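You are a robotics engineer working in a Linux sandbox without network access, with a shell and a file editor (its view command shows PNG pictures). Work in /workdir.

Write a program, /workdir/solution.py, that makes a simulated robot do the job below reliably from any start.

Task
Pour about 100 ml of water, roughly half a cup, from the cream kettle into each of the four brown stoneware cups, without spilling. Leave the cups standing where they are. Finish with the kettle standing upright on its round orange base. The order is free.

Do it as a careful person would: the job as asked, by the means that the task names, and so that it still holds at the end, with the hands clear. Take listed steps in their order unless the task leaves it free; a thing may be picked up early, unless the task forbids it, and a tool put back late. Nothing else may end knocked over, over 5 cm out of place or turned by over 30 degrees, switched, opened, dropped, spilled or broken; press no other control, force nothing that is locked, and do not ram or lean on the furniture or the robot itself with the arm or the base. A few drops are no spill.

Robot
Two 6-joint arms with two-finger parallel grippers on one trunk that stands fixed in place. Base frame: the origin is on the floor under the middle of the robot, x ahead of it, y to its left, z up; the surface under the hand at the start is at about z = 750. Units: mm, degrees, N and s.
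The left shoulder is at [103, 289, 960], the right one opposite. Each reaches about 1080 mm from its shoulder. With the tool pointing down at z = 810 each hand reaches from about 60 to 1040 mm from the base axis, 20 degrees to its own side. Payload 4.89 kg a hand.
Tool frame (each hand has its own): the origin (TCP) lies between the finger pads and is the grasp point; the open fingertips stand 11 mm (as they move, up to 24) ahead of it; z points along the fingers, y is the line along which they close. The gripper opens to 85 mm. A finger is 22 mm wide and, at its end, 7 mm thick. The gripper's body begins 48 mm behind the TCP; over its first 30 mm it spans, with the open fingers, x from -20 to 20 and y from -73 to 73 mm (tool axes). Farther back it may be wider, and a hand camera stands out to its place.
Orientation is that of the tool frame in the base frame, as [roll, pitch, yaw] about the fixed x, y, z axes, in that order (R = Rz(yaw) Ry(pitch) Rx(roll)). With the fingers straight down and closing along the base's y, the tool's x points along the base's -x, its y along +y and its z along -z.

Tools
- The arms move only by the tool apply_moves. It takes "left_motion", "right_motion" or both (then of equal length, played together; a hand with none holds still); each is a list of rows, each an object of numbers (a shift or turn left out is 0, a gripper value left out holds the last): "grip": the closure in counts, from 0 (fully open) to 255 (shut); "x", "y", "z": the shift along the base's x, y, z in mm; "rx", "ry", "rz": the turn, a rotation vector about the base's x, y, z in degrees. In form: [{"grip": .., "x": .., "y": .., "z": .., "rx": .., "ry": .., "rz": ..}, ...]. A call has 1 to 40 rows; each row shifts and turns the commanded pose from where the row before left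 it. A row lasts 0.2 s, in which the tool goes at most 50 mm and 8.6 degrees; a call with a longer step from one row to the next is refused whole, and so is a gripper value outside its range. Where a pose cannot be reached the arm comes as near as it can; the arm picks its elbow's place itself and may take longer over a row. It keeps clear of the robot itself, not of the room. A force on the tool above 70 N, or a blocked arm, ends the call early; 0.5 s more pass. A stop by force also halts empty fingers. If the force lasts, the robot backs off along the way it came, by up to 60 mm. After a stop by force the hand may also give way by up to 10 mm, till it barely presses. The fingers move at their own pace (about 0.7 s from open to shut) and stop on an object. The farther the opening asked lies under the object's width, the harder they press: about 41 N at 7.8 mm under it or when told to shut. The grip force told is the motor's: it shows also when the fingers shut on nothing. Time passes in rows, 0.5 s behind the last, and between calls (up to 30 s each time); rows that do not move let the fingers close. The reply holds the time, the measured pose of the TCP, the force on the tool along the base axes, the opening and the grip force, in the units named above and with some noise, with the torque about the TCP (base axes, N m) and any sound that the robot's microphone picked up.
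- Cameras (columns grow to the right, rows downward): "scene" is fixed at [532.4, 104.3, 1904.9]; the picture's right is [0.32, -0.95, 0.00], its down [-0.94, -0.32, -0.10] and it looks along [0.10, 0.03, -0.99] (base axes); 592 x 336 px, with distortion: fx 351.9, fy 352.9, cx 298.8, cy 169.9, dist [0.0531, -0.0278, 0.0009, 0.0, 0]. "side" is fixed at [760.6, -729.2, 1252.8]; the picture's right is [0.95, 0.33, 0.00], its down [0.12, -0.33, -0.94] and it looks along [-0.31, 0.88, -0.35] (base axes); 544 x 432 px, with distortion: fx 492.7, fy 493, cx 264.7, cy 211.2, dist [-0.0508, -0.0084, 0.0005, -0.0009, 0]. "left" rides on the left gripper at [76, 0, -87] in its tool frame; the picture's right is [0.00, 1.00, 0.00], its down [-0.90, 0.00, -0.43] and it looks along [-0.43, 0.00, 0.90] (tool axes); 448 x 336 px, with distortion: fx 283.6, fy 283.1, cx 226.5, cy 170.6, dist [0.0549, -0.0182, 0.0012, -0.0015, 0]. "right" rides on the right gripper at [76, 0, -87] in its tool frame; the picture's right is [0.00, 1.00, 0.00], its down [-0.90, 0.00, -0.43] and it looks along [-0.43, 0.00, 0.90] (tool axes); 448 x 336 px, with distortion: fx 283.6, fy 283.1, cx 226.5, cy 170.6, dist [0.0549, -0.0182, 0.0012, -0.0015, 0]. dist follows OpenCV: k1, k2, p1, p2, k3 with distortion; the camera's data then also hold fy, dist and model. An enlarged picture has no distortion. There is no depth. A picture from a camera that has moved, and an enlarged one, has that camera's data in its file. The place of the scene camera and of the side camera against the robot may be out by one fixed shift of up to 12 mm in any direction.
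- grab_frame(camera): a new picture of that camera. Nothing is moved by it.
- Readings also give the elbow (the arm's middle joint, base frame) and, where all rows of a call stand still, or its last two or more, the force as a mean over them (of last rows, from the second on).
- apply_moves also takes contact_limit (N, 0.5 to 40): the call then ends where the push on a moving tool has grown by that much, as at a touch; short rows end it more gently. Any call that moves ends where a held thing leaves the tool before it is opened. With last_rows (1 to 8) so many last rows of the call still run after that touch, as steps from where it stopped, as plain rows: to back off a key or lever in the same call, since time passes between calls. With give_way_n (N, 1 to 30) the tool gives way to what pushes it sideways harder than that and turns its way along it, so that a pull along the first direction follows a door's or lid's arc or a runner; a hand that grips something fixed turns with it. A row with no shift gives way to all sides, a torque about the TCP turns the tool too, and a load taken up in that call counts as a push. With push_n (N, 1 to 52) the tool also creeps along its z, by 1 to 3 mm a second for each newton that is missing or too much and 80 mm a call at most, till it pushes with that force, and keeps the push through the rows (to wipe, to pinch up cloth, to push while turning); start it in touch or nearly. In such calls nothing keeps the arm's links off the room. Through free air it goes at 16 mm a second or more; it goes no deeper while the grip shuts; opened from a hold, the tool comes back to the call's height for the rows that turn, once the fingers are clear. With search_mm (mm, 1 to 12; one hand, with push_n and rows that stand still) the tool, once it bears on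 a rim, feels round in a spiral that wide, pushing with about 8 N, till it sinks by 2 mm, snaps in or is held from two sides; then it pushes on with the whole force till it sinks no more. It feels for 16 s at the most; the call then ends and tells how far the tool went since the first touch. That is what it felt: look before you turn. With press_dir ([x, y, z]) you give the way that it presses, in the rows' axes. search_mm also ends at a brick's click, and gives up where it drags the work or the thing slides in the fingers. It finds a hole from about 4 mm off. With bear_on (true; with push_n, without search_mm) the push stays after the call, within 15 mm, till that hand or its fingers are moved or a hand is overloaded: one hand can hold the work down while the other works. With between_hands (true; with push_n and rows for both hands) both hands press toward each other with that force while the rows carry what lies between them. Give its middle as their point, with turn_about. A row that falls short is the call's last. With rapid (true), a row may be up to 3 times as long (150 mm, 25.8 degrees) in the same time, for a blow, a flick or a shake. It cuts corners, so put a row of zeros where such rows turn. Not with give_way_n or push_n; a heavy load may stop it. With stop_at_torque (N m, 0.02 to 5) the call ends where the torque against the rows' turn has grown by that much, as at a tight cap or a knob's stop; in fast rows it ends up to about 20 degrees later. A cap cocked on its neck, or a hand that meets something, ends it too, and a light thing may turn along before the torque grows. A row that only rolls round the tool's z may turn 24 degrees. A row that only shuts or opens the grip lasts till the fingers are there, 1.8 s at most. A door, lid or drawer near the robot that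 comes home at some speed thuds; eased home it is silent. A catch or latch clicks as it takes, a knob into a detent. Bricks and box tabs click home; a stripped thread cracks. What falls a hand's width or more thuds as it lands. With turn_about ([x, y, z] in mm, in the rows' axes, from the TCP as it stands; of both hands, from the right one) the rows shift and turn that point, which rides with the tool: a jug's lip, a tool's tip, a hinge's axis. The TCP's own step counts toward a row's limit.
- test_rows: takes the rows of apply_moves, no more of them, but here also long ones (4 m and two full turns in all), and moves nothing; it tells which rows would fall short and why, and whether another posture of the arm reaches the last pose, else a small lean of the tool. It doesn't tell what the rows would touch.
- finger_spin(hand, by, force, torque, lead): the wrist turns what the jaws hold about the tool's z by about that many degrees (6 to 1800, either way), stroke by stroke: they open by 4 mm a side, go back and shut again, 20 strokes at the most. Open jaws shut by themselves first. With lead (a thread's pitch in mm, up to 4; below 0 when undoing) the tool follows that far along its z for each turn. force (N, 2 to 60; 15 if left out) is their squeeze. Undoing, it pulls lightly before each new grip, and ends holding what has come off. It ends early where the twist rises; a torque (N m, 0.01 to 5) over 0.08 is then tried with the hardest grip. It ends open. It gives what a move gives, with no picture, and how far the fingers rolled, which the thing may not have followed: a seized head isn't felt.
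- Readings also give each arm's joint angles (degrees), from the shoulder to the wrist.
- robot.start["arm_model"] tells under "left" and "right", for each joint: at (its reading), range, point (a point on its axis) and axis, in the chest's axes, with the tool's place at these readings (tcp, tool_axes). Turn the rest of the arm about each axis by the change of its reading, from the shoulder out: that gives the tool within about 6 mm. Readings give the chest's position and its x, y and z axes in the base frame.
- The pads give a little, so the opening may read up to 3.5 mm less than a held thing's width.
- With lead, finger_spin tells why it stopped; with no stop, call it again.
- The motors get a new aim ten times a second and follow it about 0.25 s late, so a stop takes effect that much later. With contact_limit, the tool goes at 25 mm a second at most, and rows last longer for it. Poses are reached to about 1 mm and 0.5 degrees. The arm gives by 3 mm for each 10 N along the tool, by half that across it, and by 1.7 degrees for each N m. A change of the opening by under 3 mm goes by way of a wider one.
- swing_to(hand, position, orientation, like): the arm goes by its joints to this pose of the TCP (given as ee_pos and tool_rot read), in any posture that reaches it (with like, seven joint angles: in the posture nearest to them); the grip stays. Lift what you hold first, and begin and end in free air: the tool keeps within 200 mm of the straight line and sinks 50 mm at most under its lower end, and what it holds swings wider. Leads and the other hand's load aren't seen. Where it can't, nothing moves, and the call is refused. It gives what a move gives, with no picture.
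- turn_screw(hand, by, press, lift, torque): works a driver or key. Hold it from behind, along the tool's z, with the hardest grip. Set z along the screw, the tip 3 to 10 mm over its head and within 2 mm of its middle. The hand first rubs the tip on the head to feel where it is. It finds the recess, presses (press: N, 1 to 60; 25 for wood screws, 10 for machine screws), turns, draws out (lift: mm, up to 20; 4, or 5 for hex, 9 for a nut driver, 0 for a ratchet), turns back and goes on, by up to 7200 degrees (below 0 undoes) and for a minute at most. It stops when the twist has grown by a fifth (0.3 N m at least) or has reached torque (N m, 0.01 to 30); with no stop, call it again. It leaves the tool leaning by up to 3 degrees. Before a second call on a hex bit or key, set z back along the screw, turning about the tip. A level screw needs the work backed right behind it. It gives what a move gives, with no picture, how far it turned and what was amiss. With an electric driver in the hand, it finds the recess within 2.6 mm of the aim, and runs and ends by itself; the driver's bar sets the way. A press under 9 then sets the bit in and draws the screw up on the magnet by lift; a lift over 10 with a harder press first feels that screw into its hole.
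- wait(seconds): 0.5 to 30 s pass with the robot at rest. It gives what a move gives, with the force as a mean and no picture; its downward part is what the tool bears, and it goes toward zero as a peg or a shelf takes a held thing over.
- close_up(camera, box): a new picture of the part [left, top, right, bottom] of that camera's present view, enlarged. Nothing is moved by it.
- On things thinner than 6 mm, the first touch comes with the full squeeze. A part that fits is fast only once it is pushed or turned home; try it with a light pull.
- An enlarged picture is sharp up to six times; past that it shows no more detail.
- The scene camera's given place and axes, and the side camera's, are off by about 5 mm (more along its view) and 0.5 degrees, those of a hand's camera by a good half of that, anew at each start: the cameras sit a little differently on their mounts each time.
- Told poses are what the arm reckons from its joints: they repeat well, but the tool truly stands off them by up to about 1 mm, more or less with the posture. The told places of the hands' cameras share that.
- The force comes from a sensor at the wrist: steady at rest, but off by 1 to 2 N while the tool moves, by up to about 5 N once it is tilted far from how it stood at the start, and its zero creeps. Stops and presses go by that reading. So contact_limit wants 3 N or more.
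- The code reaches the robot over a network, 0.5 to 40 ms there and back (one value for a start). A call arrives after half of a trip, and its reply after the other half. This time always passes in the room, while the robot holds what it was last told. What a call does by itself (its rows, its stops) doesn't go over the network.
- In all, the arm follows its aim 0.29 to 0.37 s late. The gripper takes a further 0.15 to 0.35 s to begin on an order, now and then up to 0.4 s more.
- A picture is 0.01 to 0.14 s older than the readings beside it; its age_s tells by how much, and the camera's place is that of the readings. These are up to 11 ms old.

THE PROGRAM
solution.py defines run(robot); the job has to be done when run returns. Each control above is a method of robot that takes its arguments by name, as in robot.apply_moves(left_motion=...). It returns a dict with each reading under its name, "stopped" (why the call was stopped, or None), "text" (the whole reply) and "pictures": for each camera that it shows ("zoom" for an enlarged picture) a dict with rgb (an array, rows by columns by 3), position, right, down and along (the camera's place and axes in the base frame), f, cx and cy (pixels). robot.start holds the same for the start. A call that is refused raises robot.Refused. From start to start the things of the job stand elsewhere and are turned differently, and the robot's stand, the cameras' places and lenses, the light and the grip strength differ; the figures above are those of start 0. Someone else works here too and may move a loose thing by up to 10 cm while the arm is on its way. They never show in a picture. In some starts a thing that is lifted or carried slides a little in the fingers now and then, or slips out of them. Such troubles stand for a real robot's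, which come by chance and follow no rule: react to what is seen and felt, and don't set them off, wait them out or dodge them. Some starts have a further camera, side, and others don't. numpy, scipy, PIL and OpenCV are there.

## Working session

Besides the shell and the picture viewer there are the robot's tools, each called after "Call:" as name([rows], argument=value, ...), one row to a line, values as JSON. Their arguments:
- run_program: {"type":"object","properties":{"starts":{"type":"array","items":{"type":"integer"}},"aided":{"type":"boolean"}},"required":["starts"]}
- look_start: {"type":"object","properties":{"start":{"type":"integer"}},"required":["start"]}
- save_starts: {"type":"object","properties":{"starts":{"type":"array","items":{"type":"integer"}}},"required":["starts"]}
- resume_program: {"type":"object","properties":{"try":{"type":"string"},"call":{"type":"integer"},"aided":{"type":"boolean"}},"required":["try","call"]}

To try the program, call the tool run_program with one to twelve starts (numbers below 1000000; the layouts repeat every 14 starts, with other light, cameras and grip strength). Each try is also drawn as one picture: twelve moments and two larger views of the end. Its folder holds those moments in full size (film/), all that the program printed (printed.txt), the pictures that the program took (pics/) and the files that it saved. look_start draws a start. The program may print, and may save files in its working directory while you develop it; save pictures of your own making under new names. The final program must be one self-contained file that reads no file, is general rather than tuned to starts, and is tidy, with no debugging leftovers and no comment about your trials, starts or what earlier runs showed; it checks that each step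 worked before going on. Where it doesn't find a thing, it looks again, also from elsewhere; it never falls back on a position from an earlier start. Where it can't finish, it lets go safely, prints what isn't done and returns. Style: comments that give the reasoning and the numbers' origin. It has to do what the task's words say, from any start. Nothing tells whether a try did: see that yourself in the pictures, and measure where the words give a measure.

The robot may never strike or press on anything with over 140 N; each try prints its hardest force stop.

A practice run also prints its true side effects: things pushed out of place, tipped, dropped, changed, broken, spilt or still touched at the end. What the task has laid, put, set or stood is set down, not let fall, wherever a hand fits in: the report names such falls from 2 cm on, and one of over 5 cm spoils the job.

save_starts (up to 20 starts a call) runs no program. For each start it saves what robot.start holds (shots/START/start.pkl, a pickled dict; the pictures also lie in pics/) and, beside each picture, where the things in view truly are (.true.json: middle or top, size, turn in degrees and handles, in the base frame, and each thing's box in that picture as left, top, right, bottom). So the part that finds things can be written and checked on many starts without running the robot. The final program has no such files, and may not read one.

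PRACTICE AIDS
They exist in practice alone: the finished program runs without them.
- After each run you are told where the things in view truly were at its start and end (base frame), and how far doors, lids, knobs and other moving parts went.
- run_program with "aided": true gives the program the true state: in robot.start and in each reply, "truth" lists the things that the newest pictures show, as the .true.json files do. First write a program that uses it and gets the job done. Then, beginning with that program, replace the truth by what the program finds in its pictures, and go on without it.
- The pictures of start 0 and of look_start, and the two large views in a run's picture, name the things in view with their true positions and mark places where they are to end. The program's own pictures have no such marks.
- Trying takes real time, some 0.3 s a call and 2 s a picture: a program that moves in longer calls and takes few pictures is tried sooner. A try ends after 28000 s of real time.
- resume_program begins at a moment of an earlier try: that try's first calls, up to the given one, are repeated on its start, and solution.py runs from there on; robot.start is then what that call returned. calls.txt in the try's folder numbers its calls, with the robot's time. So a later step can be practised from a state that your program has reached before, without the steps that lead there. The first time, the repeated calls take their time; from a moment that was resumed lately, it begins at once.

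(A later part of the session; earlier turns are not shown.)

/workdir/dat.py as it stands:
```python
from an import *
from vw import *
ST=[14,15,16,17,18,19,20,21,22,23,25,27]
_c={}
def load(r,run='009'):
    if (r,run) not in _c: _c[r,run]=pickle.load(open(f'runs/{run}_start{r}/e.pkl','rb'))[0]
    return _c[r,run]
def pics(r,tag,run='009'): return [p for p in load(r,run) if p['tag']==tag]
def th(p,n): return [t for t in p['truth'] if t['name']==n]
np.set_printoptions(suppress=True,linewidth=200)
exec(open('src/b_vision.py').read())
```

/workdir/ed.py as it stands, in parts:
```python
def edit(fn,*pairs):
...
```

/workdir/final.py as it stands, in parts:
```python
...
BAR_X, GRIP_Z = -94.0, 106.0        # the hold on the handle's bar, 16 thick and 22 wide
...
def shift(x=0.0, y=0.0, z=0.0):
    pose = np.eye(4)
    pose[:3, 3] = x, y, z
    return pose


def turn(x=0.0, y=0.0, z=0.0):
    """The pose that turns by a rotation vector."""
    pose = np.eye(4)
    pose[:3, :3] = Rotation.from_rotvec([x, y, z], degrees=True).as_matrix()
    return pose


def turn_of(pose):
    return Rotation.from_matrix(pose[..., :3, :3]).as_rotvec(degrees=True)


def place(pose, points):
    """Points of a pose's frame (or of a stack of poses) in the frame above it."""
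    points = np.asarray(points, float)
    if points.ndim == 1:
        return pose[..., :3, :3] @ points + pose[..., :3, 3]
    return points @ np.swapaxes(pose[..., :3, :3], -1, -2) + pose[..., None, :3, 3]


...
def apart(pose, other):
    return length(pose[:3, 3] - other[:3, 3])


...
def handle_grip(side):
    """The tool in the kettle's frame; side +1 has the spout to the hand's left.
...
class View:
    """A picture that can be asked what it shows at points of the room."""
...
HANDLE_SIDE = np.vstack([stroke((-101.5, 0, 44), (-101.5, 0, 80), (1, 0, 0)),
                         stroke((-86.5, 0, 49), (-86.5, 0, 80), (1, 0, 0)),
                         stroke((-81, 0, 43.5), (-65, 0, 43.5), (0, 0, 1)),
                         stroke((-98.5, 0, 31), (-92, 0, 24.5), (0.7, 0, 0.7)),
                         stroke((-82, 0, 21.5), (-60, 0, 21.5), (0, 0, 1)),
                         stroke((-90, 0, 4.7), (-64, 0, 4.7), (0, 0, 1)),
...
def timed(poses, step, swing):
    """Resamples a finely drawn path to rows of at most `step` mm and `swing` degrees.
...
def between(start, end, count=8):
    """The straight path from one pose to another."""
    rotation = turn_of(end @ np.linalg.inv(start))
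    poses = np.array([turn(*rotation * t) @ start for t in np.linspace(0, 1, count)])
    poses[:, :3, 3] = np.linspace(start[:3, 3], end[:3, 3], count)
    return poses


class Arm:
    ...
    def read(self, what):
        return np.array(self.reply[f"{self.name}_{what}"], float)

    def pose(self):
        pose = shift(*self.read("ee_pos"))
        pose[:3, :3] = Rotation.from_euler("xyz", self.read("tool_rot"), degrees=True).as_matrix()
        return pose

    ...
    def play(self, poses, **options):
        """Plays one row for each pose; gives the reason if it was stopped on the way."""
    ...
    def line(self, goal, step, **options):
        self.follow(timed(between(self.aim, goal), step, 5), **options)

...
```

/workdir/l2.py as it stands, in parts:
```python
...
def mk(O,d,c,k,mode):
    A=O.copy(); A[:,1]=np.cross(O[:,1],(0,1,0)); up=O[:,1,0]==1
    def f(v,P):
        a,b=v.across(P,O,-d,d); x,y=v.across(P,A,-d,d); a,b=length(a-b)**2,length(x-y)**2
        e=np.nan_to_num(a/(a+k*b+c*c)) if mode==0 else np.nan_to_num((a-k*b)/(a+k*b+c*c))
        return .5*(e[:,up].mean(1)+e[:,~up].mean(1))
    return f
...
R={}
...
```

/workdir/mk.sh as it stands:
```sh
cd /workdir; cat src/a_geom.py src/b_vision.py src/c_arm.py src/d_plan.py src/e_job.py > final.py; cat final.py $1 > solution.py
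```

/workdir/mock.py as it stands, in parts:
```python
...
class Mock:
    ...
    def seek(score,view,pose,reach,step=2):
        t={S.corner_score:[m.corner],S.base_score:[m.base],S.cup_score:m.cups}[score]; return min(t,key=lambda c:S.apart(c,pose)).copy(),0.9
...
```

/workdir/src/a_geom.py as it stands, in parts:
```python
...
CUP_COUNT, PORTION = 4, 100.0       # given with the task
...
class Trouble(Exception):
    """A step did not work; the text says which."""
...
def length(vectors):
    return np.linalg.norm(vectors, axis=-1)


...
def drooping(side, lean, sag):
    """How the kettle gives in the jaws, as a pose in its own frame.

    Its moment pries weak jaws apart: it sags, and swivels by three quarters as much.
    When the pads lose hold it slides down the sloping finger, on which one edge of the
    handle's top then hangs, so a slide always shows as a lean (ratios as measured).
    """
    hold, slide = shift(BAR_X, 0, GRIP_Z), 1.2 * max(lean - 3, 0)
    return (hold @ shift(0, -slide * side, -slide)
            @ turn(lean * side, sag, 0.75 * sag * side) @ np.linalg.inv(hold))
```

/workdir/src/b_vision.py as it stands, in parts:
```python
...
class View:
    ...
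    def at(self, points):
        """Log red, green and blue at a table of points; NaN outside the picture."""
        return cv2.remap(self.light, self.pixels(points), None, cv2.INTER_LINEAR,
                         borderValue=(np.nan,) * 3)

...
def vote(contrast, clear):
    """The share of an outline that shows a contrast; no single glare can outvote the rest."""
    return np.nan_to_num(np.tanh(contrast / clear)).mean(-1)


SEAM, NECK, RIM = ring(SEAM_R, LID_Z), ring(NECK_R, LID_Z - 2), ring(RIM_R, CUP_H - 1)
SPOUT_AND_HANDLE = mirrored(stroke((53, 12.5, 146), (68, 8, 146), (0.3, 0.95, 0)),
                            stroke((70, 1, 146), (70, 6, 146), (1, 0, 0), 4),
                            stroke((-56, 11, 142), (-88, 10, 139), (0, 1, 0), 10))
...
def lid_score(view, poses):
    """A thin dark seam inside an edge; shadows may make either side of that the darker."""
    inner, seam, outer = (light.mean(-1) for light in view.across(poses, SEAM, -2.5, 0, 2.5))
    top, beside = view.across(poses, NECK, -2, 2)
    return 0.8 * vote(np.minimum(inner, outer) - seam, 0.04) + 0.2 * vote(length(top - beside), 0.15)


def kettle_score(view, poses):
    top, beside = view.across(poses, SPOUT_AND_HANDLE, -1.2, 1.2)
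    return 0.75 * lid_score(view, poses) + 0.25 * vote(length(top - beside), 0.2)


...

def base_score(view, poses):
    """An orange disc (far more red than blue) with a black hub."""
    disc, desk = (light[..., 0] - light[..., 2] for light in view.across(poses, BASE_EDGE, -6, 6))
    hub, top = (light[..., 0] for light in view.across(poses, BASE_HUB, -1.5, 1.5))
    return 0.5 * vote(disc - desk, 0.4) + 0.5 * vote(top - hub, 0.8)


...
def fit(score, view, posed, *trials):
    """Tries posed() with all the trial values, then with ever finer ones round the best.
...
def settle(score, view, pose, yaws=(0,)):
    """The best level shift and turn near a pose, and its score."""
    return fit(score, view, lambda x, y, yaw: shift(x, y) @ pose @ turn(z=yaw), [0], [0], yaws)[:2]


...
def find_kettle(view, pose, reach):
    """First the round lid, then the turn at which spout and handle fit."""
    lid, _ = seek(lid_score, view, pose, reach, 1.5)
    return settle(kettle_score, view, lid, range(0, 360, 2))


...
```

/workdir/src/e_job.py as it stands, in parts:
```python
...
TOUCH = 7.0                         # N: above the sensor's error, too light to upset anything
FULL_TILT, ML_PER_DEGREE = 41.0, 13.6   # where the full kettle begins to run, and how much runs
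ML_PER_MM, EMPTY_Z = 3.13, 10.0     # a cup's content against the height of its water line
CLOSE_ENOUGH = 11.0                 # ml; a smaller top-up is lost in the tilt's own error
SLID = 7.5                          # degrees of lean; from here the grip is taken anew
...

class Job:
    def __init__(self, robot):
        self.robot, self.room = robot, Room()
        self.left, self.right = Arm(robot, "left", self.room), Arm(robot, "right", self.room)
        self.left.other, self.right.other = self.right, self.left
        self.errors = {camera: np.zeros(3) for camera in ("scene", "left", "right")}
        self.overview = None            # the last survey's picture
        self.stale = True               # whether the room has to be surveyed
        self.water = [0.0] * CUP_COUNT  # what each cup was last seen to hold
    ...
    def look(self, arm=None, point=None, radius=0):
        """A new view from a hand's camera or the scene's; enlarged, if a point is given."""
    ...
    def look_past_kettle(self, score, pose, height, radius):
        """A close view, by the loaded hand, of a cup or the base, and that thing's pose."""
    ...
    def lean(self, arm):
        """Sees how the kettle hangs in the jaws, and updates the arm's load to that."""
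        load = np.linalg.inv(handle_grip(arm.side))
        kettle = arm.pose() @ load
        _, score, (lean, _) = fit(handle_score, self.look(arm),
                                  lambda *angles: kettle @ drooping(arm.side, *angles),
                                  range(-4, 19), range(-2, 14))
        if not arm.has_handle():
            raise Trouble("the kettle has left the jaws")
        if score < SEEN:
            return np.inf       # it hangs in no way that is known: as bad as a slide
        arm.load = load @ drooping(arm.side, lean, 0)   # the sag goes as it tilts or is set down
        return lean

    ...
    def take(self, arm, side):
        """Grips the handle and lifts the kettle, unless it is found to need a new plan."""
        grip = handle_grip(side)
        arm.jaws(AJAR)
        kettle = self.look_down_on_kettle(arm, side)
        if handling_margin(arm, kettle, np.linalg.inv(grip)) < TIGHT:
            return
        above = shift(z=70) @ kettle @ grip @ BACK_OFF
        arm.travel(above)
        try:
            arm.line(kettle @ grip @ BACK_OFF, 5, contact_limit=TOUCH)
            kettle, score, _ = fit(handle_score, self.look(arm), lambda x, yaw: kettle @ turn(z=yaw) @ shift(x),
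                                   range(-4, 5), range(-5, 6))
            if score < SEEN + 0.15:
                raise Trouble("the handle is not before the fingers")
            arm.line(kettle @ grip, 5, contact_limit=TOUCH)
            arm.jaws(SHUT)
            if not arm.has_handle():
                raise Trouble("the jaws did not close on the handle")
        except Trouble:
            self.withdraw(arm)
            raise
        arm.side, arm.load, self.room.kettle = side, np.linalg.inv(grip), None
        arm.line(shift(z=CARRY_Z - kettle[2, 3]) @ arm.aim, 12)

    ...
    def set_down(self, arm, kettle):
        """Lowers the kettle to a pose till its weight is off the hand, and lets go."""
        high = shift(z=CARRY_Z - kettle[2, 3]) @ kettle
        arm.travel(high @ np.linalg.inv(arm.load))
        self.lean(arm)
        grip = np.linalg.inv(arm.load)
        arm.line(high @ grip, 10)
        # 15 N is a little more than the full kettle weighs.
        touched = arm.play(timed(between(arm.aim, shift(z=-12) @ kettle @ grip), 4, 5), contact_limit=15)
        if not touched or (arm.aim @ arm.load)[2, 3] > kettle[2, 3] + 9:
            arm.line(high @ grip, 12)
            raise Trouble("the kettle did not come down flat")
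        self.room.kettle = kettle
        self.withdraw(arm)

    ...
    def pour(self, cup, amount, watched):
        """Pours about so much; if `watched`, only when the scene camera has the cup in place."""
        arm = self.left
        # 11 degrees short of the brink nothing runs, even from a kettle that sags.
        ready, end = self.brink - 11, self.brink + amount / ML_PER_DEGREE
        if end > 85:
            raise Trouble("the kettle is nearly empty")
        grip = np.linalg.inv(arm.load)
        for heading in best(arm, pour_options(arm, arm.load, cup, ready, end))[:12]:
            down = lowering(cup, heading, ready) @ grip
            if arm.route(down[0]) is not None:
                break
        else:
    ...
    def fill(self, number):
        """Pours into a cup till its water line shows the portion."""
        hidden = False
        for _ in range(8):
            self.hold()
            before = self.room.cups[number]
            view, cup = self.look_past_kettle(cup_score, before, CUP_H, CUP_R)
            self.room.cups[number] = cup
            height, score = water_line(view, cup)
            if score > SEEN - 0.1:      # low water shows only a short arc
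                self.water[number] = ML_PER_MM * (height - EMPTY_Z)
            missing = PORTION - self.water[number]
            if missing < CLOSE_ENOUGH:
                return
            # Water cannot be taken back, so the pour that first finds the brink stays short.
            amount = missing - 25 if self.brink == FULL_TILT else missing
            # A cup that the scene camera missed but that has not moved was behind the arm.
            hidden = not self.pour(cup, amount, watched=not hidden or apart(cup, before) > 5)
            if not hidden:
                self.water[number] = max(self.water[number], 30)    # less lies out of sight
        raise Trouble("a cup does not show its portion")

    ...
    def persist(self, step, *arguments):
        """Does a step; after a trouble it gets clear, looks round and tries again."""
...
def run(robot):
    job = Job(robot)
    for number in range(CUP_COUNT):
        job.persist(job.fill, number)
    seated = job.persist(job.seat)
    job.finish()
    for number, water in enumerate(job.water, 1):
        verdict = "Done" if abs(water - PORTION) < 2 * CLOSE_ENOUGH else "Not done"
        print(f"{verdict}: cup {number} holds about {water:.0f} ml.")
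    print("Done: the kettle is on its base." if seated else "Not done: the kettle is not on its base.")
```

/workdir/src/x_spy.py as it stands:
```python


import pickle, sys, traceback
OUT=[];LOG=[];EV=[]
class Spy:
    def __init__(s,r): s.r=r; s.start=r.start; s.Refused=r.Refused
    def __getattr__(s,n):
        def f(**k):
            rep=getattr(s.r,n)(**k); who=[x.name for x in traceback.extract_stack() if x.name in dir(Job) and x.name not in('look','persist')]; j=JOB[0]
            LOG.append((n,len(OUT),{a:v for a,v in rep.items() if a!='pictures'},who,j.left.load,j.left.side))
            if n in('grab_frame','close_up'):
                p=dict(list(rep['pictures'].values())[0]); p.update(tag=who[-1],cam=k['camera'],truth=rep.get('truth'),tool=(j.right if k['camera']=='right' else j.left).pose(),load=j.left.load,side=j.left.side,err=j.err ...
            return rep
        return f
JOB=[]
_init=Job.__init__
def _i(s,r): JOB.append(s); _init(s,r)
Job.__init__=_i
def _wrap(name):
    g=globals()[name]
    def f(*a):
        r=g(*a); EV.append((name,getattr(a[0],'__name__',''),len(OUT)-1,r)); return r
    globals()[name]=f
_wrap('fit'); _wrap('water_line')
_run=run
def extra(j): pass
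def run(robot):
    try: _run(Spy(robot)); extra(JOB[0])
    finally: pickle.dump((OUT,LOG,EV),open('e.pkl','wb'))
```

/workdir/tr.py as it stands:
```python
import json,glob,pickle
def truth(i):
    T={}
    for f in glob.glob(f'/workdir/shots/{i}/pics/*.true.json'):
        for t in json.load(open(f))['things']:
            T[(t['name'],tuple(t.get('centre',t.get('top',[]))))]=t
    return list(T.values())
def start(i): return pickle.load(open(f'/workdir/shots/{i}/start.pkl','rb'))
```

```bash
cd /workdir && cat > l3.py <<'E'
exec(open('l2.py').read().split('LE=')[0])
T=[]
for r,k,p,K in D:
    s=p['side']; K0=p['tool']@np.linalg.inv(handle_grip(s)); E=np.linalg.inv(K0)@K
    T.append((r,*turn_of(E)*(s,1,s),*(place(E,(-94,0,106))-(-94,0,106))*(1,s,1)))
T=np.array(T)
for r in set(T[:,0]):
    q=T[T[:,0]==r]; print(r,sorted({tuple(int(x) for x in np.round(t[[1,2,5,6]])) for t in q}))
def dr(side,lean,sag,x,y):
    hold=shift(BAR_X,0,GRIP_Z); return hold@shift(x,-(lean+y)*side,-lean)@turn(lean*side,sag,.75*sag*side)@np.linalg.inv(hold)
G=np.array(list(itertools.product(np.arange(-2,19,.5),np.arange(-1,12,1.),np.arange(-2,3.,1),(-2,0,2,4))))
M={s:np.array([dr(s,*g) for g in G]) for s in(1,-1)}
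F=dict(old=handle_score,c=mk(HANDLE_SIDE,.8,.2,3,1)); R={}
for r,k,p,K in D:
    s=p['side']; v=View(p,p['tool'][:3,:3]@p['err']); K0=p['tool']@np.linalg.inv(handle_grip(s)); t=turn_of(np.linalg.inv(K0)@K)*(s,1,s); P=K0@M[s]
    for n,f in F.items():
        S=f(v,P)
        for nm,m in(('',(G[:,2]==0)&(G[:,3]==0)),('+x',G[:,3]==0),('+xy',G[:,2]>-9)):
            i=np.where(m,S,-9).argmax(); R.setdefault(n+nm,[]).append((G[i,0]-t[0],S[i],S[m&(abs(G[:,0]-t[0])>3.5)].max()-S[m&(abs(G[:,0]-t[0])<=3.5)].max(),r,k))
for n,r in R.items():
    r=np.array(r); print(n,'mean %.2f sd %.2f'%(r[:,0].mean(),r[:,0].std()),np.sort(r[:,0])[[0,1,2,-3,-2,-1]],'score',np.sort(r[:,1])[:3],'gap',np.sort(r[:,2])[-4:])
E
time python l3.py
```

```text
14.0 [(0, 1, -4, -1), (0, 1, -4, 0), (0, 1, -1, -1), (0, 1, -1, 0), (0, 2, -1, 0), (3, 1, -3, -3), (4, 1, -6, -5), (4, 1, -5, -5), (4, 1, -4, -4), (7, 1, -6, -8), (8, 1, -9, -9), (9, 1, -8, -9), (9, 2, -9, -10), (12, 2, -12, -13)]
17.0 [(1, 1, 1, 0), (1, 1, 2, 0), (1, 1, 2, 1), (1, 2, 2, 1), (4, 1, 0, -1), (6, 1, -7, -7), (6, 1, -7, -6), (6, 1, -2, -4), (7, 1, -2, -4), (8, 1, -8, -9), (8, 1, -8, -8)]
20.0 [(1, 0, 1, -1), (1, 1, 3, -1), (2, 0, 2, -2), (2, 0, 2, -1), (2, 0, 3, -2), (2, 0, 3, -1), (2, 1, 3, -2), (2, 1, 3, -1)]
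22.0 [(2, 1, -1, -2), (2, 1, -1, -1), (2, 6, -1, 0), (3, 1, -1, -2), (3, 2, -1, -1), (3, 2, 0, -2), (4, 1, -1, -1), (4, 4, -1, -1), (4, 10, -1, 0), (5, 1, -1, -2), (5, 2, -2, -2), (5, 10, -1, 0), (5, 11, -3, -1), (5, 12, -3, -1), (6, 1, 0, -2), (6, 2, 0, -2), (6, 5, -1, -1), (7, 1, -1, -4), (7, 1, -1, -3), (7, 1, 0, -3), (7, 6, -2, -3), (9, 4, 0, -3), (11, 10, -2, -3)]
24.0 [(0, 1, -3, 0), (0, 1, -2, -1), (0, 1, -2, 0), (0, 2, -3, 0), (0, 2, -3, 1), (0, 2, -2, 0), (1, 1, -2, -1)]
26.0 [(0, 1, -3, -1), (0, 1, -1, 0), (0, 1, 0, 0), (0, 2, -3, -1), (0, 2, -3, 0), (0, 2, -1, 0), (2, 1, -4, -3), (2, 1, -3, -2), (3, 1, -3, -3), (5, 1, -5, -5), (5, 1, -4, -5), (6, 1, -7, -8), (6, 1, -7, -7), (6, 1, -6, -6), (6, 1, -6, -5), (7, 2, -5, -6), (9, 1, -9, -10), (12, 1, -11, -13), (12, 1, -10, -11), (12, 2, -10, -11), (13, 4, -12, -14), (15, 4, -12, -15)]
old mean 0.14 sd 1.10 [-3.98 -2.63 -2.45  2.53  2.88  2.96] score [0.57 0.57 0.58] gap [-0.03 -0.03 -0.02  0.  ]
old+x mean -0.19 sd 0.94 [-4.48 -3.02 -2.04  1.55  1.9   1.96] score [0.63 0.65 0.65] gap [-0.04 -0.03 -0.01  0.04]
old+xy mean -0.32 sd 1.62 [-6.48 -4.02 -3.29  2.74  3.27  7.93] score [0.64 0.67 0.69] gap [-0.01  0.    0.02  0.04]
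c mean -0.12 sd 1.04 [-4.25 -3.73 -2.53  1.53  1.96  2.38] score [0.34 0.34 0.36] gap [-0.02 -0.01  0.03  0.04]
c+x mean -0.39 sd 0.96 [-4.48 -3.75 -2.54  1.45  1.53  1.96] score [0.37 0.4  0.42] gap [-0.02 -0.01  0.03  0.07]
c+xy mean -0.47 sd 1.54 [-6.48 -5.25 -4.23  2.59  2.74  2.82] score [0.39 0.41 0.44] gap [-0.    0.    0.04  0.04]
real	0m38.204s
user	0m34.798s
sys	0m5.479s
```

```bash
cd /workdir && cat > pv.py <<'E'
from dat import *
import sys
run=sys.argv[1]
for r in sys.argv[2:]:
    OUT,LOG,EV=pickle.load(open(f'runs/{run}_start{r}/e.pkl','rb'))
    W={e[2]:e[3] for e in EV if e[0]=='water_line'}; C={e[2]:e[3][0] for e in EV if e[0]=='fit'}
    cups=[]; w=[]; brink=41; out=[]; last=None; pend=None; t=0
    for i,(n,k,rep,who,load,side) in enumerate(LOG):
        if n=='close_up' and k in W:
            j=[j for j,c in enumerate(cups) if apart(c,C[k])<30]
            if not j: cups.append(C[k]); w.append(0); j=[len(w)-1]
            last=j[0]
            if W[k][1]>.35: w[last]=W[k][0]
            if pend: out.append('%.1f:%.0f(%.0f)'%(brink,sum(3.55*(h-12) for h in w if h),3.55*(w[last]-12))); pend=None
        if n=='apply_moves' and who[-1]=='pour' and LOG[i-2][3][-1]=='lean' and LOG[i-2][3][-2]=='pour' and LOG[i-1][3][-1]=='pour':
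            miss=100-(3.13*(w[last]-10) if w[last] else 0); brink+=(miss-25 if brink==41 else miss)/13.6; pend=1
        if who[-1]=='take' and n=='grab_frame': out.append('|')
    print(r,*out)
E
python pv.py 010 24 26 14 22 20 17
```

```text
Traceback (most recent call last):
  File "/workdir/pv.py", line 15, in <module>
    if n=='apply_moves' and who[-1]=='pour' and LOG[i-2][3][-1]=='lean' and LOG[i-2][3][-2]=='pour' and LOG[i-1][3][-1]=='pour':
                            ~~~^^^^
IndexError: list index out of range
```

```bash
cd /workdir && sed -i "s/^        if n=='close_up' and k in W:/        if not who: break\n&/" pv.py && python pv.py 010 24 26 14 22 20 17
```

```text
24 | 46.5:76(76) 48.5:108(108) 55.8:222(114) 63.2:334(112) 70.5:426(92) 71.4:438(104)
26 | | | | | 46.5:75(75) 48.5:75(-43) | 55.9:197(122) | 63.2:316(119) 70.6:408(92) 71.5:417(101) |
14 | 46.5:74(74) | 48.6:110(110) | 56.0:229(119) 63.3:332(103) | | 70.7:428(96)
22 | 46.5:85(85) | 47.9:106(106) 55.2:232(126) 62.6:335(104) | 69.9:417(82) 71.5:438(102)
20 | | | 46.5:61(61) 49.4:108(108) 56.8:223(114) 64.1:327(105)
17 | 46.5:72(72) 48.7:110(110) 56.1:224(114) 63.5:325(101) | 70.8:418(93) 71.7:435(110)
```

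```bash
cd /workdir && cat ed.py && cat > e1.py <<'E'
from ed import edit
edit('src/a_geom.py',
('''    handle's top then hangs, so a slide always shows as a lean (ratios as measured).
    """
    hold, slide = shift(BAR_X, 0, GRIP_Z), 1.2 * max(lean - 3, 0)
    return (hold @ shift(0, -slide * side, -slide)
''','''    handle's top hangs, so a slide shows as a lean: a degree for each mm out and down.
    """
    hold = shift(BAR_X, 0, GRIP_Z)
    return (hold @ shift(0, -lean * side, -lean)
'''))
edit('src/b_vision.py',
('''def kettle_score(view, poses):
    top, beside = view.across(poses, SPOUT_AND_HANDLE, -1.2, 1.2)
    return 0.75 * lid_score(view, poses) + 0.25 * vote(length(top - beside), 0.2)
''','''def heading_score(view, poses):
    """Edges that run with spout and handle; grain and shadows that cross them count against."""
    spots, outward = SPOUT_AND_HANDLE.swapaxes(0, 1)
    across, along = (length(view.at(place(poses, spots + step)) - view.at(place(poses, spots - step))) ** 2
                     for step in (1.2 * outward, np.cross(outward, (0, 0, 1.2))))
    return np.nan_to_num((across - 3 * along) / (across + 3 * along + 0.05 ** 2)).mean(-1)
'''),
('''def base_score(''','''def rim_score(view, poses):
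    """A cup from close by: its light rim alone, since a brown wall may stand behind it."""
    inside, rim, outside = view.across(poses, RIM, -3.5, 0, 3.5)
    return vote(np.minimum((rim - inside)[..., 0], length(rim - outside)), 0.2)


def base_score('''),
('''    lid, _ = seek(lid_score, view, pose, reach, 1.5)
    return settle(kettle_score, view, lid, range(0, 360, 2))
''','''    lid, score = seek(lid_score, view, pose, reach, 1.5)
    return fit(heading_score, view, lambda yaw: lid @ turn(z=yaw), range(360))[0], score
'''))
edit('src/e_job.py',
('''FULL_TILT, ML_PER_DEGREE = 41.0, 13.6   # where the full kettle begins to run, and how much runs
ML_PER_MM, EMPTY_Z = 3.13, 10.0     # a cup's content against the height of its water line
CLOSE_ENOUGH = 11.0 ''','''FULL_TILT = 42.0                    # where the filled kettle begins to run
ML_PER_MM, EMPTY_Z = 3.55, 12.0     # a cup's content against the height of its water line
CLOSE_ENOUGH = 10.0 '''),
('''class Job:''','''def tilt_for(amount, brink):
    """The tilt at which so much has run out of a kettle that begins to run at `brink`.

    Measured by the cups' levels: 17.5 ml a degree at first, and 0.2 less with each degree
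    as the water's surface shrinks.  The rate is taken at the middle of the pour.
    """
    return brink + amount / (17.5 - 0.2 * (brink + amount / 30 - FULL_TILT))


class Job:'''),
('self.brink + amount / ML_PER_DEGREE','tilt_for(amount, self.brink)'),
('look_past_kettle(cup_score,','look_past_kettle(rim_score,'),
('''        _, score, (lean, _) = fit(handle_score, self.look(arm),
                                  lambda *angles: kettle @ drooping(arm.side, *angles),
                                  range(-4, 19), range(-2, 14))
''','''        _, score, (_, lean, _) = fit(handle_score, self.look(arm),
                                     lambda x, *angles: kettle @ shift(x) @ drooping(arm.side, *angles),
                                     range(-1, 2), range(-2, 19), range(-1, 14))
'''),
('''            arm.line(kettle @ grip, 5, contact_limit=TOUCH)
''','''            # 2 mm outward the knuckle has as much room at the belly as the pad at the bar.
            # A brush in the last few mm is no reason to give up: the finger is through.
            entered = kettle @ shift(-2) @ grip
            arm.play(timed(between(arm.aim, entered), 5, 5), contact_limit=TOUCH)
            if apart(arm.pose(), entered) > 5:
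                raise Trouble("the fingers do not get into the handle")
'''),
('shift(z=-12) @ kettle @ grip','shift(z=-18) @ kettle @ grip'),
('''        # 15 N is a little more than the full kettle weighs.
''','''        # 15 N is a little more than the full kettle weighs.  Its foot's height in the hand
        # is known to 10 mm, and the arm gives by 5 mm more.
'''),
('kettle[2, 3] + 9:','kettle[2, 3] + 15:'),
('''    for number in range(CUP_COUNT):
        job.persist(job.fill, number)
''','''    waiting = range(CUP_COUNT)
    for _ in range(2):      # a cup that gave trouble gets a second turn after the others
        waiting = [number for number in waiting if not job.persist(job.fill, number)]
'''))
E
python e1.py && sh mk.sh && cat mock.py
```

```text
def edit(fn,*pairs):
    s=open(fn).read()
    for a,b in pairs:
        if isinstance(a,tuple):
            i=s.index(a[0]); j=s.index(a[1],i) if a[1] else len(s); s=s[:i]+b+s[j:]
        else:
            assert a in s,a; s=s.replace(a,b)
    open(fn,'w').write(s)
import sys,time,io,contextlib,numpy as np, final as S
from tr import truth,start
from final import shift,turn,standing,place,length,bearing
def lay(i):
    T=truth(i); g=lambda n:[t for t in T if t['name']==n]
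    k=g('electric kettle')[0]; K=standing(k['centre'],k['yaw']+180)@shift(16); ph=g('mobile phone')[0]['centre']
    return K,[standing(c['centre'],0) for c in g('stoneware cup')],[standing(b['top'],0) for b in g('kettle base') if 'top' in b][0],standing((997+ph[0]-563,597+ph[1]-429),0)
class Mock:
    class Refused(Exception): pass
    def __init__(s,i,seed=None,slip=0,spin=0):
        s.start=start(i); s.K,s.cups,s.base,s.corner=lay(i%14); s.rng=np.random.default_rng(seed); s.slip=slip
        if seed is not None:
            for thing in [s.K]+s.cups[:seed%3]:
                for _ in range(100):
                    a=s.rng.uniform(0,7); q=thing[:2,3]+s.rng.uniform(30,100)*np.array([np.cos(a),np.sin(a)]); R=105 if thing is s.K else 38
                    if q[0]<s.corner[0,3]-R and q[1]>-240 and all(length(q-o[:2,3])>R+r+5 for o,r in [(s.K,105),(s.base,69)]+[(c,38) for c in s.cups] if o is not thing): thing[:2,3]=q; break
            s.K=s.K@turn(z=s.rng.uniform(-spin,spin))
        s.K0=s.K.copy(); s.T={}
        for h in('left','right'):
            P=shift(*s.start[h+'_ee_pos']); P[:3,:3]=S.Rotation.from_euler('xyz',s.start[h+'_tool_rot'],degrees=True).as_matrix(); s.T[h]=P
        s.w=dict(left=85,right=85); s.held=None; s.t=0; s.pics=0; s.lean=0; s.brink=41; s.water=[0]*4; s.takes=''; s.spill=0
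    def rep(s,stop=None):
        r={'stopped':stop}
        for h in s.T: r.update({h+'_ee_pos':s.T[h][:3,3],h+'_tool_rot':S.Rotation.from_matrix(s.T[h][:3,:3]).as_euler('xyz',degrees=True),h+'_grip_width':s.w[h]})
        return r
    def wait(s,seconds): return s.rep()
    def apply_moves(s,contact_limit=None,**k):
        (n,rows),=k.items(); h=n[:-7]; s.t+=.5
        for r in rows:
            s.t+=.2; d=[r.get(a,0) for a in 'xyz']; w=[r.get('r'+a,0) for a in 'xyz']
            if length(d)>50 or length(w)>8.6: raise Mock.Refused('long')
            T=turn(*w)@s.T[h]; T[:3,3]=s.T[h][:3,3]+d; s.T[h]=T
            if 'grip' in r:
                s.w[h]={0:85,160:31,255:14.7}[r['grip']]
                if r['grip']==255:
                    s.side=1 if T[:3,2]@s.K[:3,1]<0 else -1; s.held=h; s.L=np.linalg.inv(T)@s.K; s.lean=0; s.takes+=h[0]
                elif s.held==h: s.held=None; s.K=standing(s.K[:2,3],bearing(s.K[:,0]),766 if length(s.K[:2,3]-s.base[:2,3])<50 else 750)
            if s.held==h:
                if s.rng.random()<s.slip: s.lean=min(12,s.lean+4)
                s.K=T@s.L@S.drooping(s.side,s.lean,0); tilt=np.degrees(np.arcsin(-s.K[2,0]))
                if tilt>s.brink:
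                    dd=[length(place(s.K,S.LIP)[:2]-c[:2,3]) for c in s.cups]; s.water[np.argmin(dd)]+=13.6*(tilt-s.brink); s.brink=tilt; s.spill+=min(dd)>25
                if contact_limit and tilt<5 and s.K[2,3]<(766 if length(s.K[:2,3]-s.base[:2,3])<50 else 750): return s.rep('touch')
        return s.rep()
    def grab_frame(s,camera): s.pics+=1; return {'pictures':s.start['pictures']}
    def close_up(s,camera,box): s.pics+=1; return {'pictures':{'zoom':s.start['pictures'][camera]}}
def go(i,seed=None,slip=0,spin=0):
    m=Mock(i,seed,slip,spin)
    def seek(score,view,pose,reach,step=2):
        t={S.corner_score:[m.corner],S.base_score:[m.base],S.cup_score:m.cups}[score]; return min(t,key=lambda c:S.apart(c,pose)).copy(),0.9
    S.seek=seek; S.find_kettle=lambda v,p,r:(m.K.copy(),.9); S.find_cups=lambda v,p,r:[(c.copy(),.9) for c in m.cups]; S.mount_error=lambda v,t:(np.zeros(3),.9)
    S.fit=lambda sc,v,posed,*t:(posed(*[0]*len(t)),.9,np.array([m.lean]+[0]*(len(t)-1))); S.stitch=lambda f,t,s:f
    S.water_line=lambda v,c:(lambda w:(w/S.ML_PER_MM+S.EMPTY_Z,.9*(w>35)))(m.water[np.argmin([S.apart(c,o) for o in m.cups])])
    S.is_bare=lambda v,q:q[1]>-200 and all(length(np.array(q)-o[:2,3])>96+r for o,r in [(m.K0,95),(m.base,69)]+[(c,45) for c in m.cups])
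    t0=time.time(); o=io.StringIO()
    with contextlib.redirect_stdout(o): S.run(m)
    bad=sorted({l for l in o.getvalue().splitlines() if not l.startswith('Done') and 'holds' not in l})
    return f'{i} {seed} K {m.K0[:2,3].round()} {bearing(-m.K0[:,0]):.0f} sim {m.t:.0f} pics {m.pics} cpu {time.time()-t0:.0f} {m.takes} {np.round(m.water)} spill {m.spill} {bad}'
if __name__=='__main__':
    for i in range(14): print(go(i,slip=0.004*(i%2)),flush=True)
```

```bash
cd /workdir && python - <<'E'
from ed import edit
edit('mock.py',('S.cup_score:m.cups}','S.cup_score:m.cups,S.rim_score:m.cups}'),('np.array([m.lean]+[0]*(len(t)-1))','np.array([0,m.lean,0])'),('s.brink=41','s.brink=42'),('13.6*(tilt-s.brink)','(17.5-.2*(tilt-42))*(tilt-s.brink)'))
E
time python mock.py; sh mk.sh src/x_spy.py
```

```text
0 None K [ 550. -191.] 10 sim 182 pics 44 cpu 1 l [100. 100.  99. 100.] spill 0 []
1 None K [ 516. -106.] -77 sim 178 pics 42 cpu 1 l [100. 100. 100.  99.] spill 0 []
2 None K [ 644. -113.] 1 sim 181 pics 45 cpu 1 l [100. 100. 100.  99.] spill 0 []
3 None K [574.  16.] -23 sim 180 pics 43 cpu 1 l [100. 100. 100.  99.] spill 0 []
4 None K [488. -44.] 33 sim 176 pics 43 cpu 1 l [100. 100.  99. 100.] spill 0 []
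5 None K [719. -98.] 44 sim 255 pics 53 cpu 2 lll [100. 100.  99. 100.] spill 0 []
6 None K [641. -28.] 13 sim 180 pics 44 cpu 1 l [100. 100. 100.  99.] spill 0 []
7 None K [573. -74.] 170 sim 212 pics 48 cpu 2 ll [100. 100. 100.  99.] spill 0 []
8 None K [692. -96.] 147 sim 178 pics 43 cpu 1 l [100. 100.  99. 100.] spill 0 []
9 None K [ 738. -140.] 156 sim 242 pics 50 cpu 2 lll [100. 100.  99. 100.] spill 0 []
10 None K [ 875. -169.] 32 sim 177 pics 43 cpu 1 l [100. 100. 100.  99.] spill 0 []
11 None K [ 533. -218.] -2 sim 178 pics 39 cpu 1 l [100. 100.  99. 100.] spill 0 []
12 None K [ 877. -117.] 146 sim 217 pics 46 cpu 2 rl [100. 100. 100.  99.] spill 0 []
13 None K [771. -16.] -177 sim 210 pics 48 cpu 2 ll [100. 100.  99. 100.] spill 0 []
real	0m23.133s
user	0m23.180s
sys	0m0.112s
```

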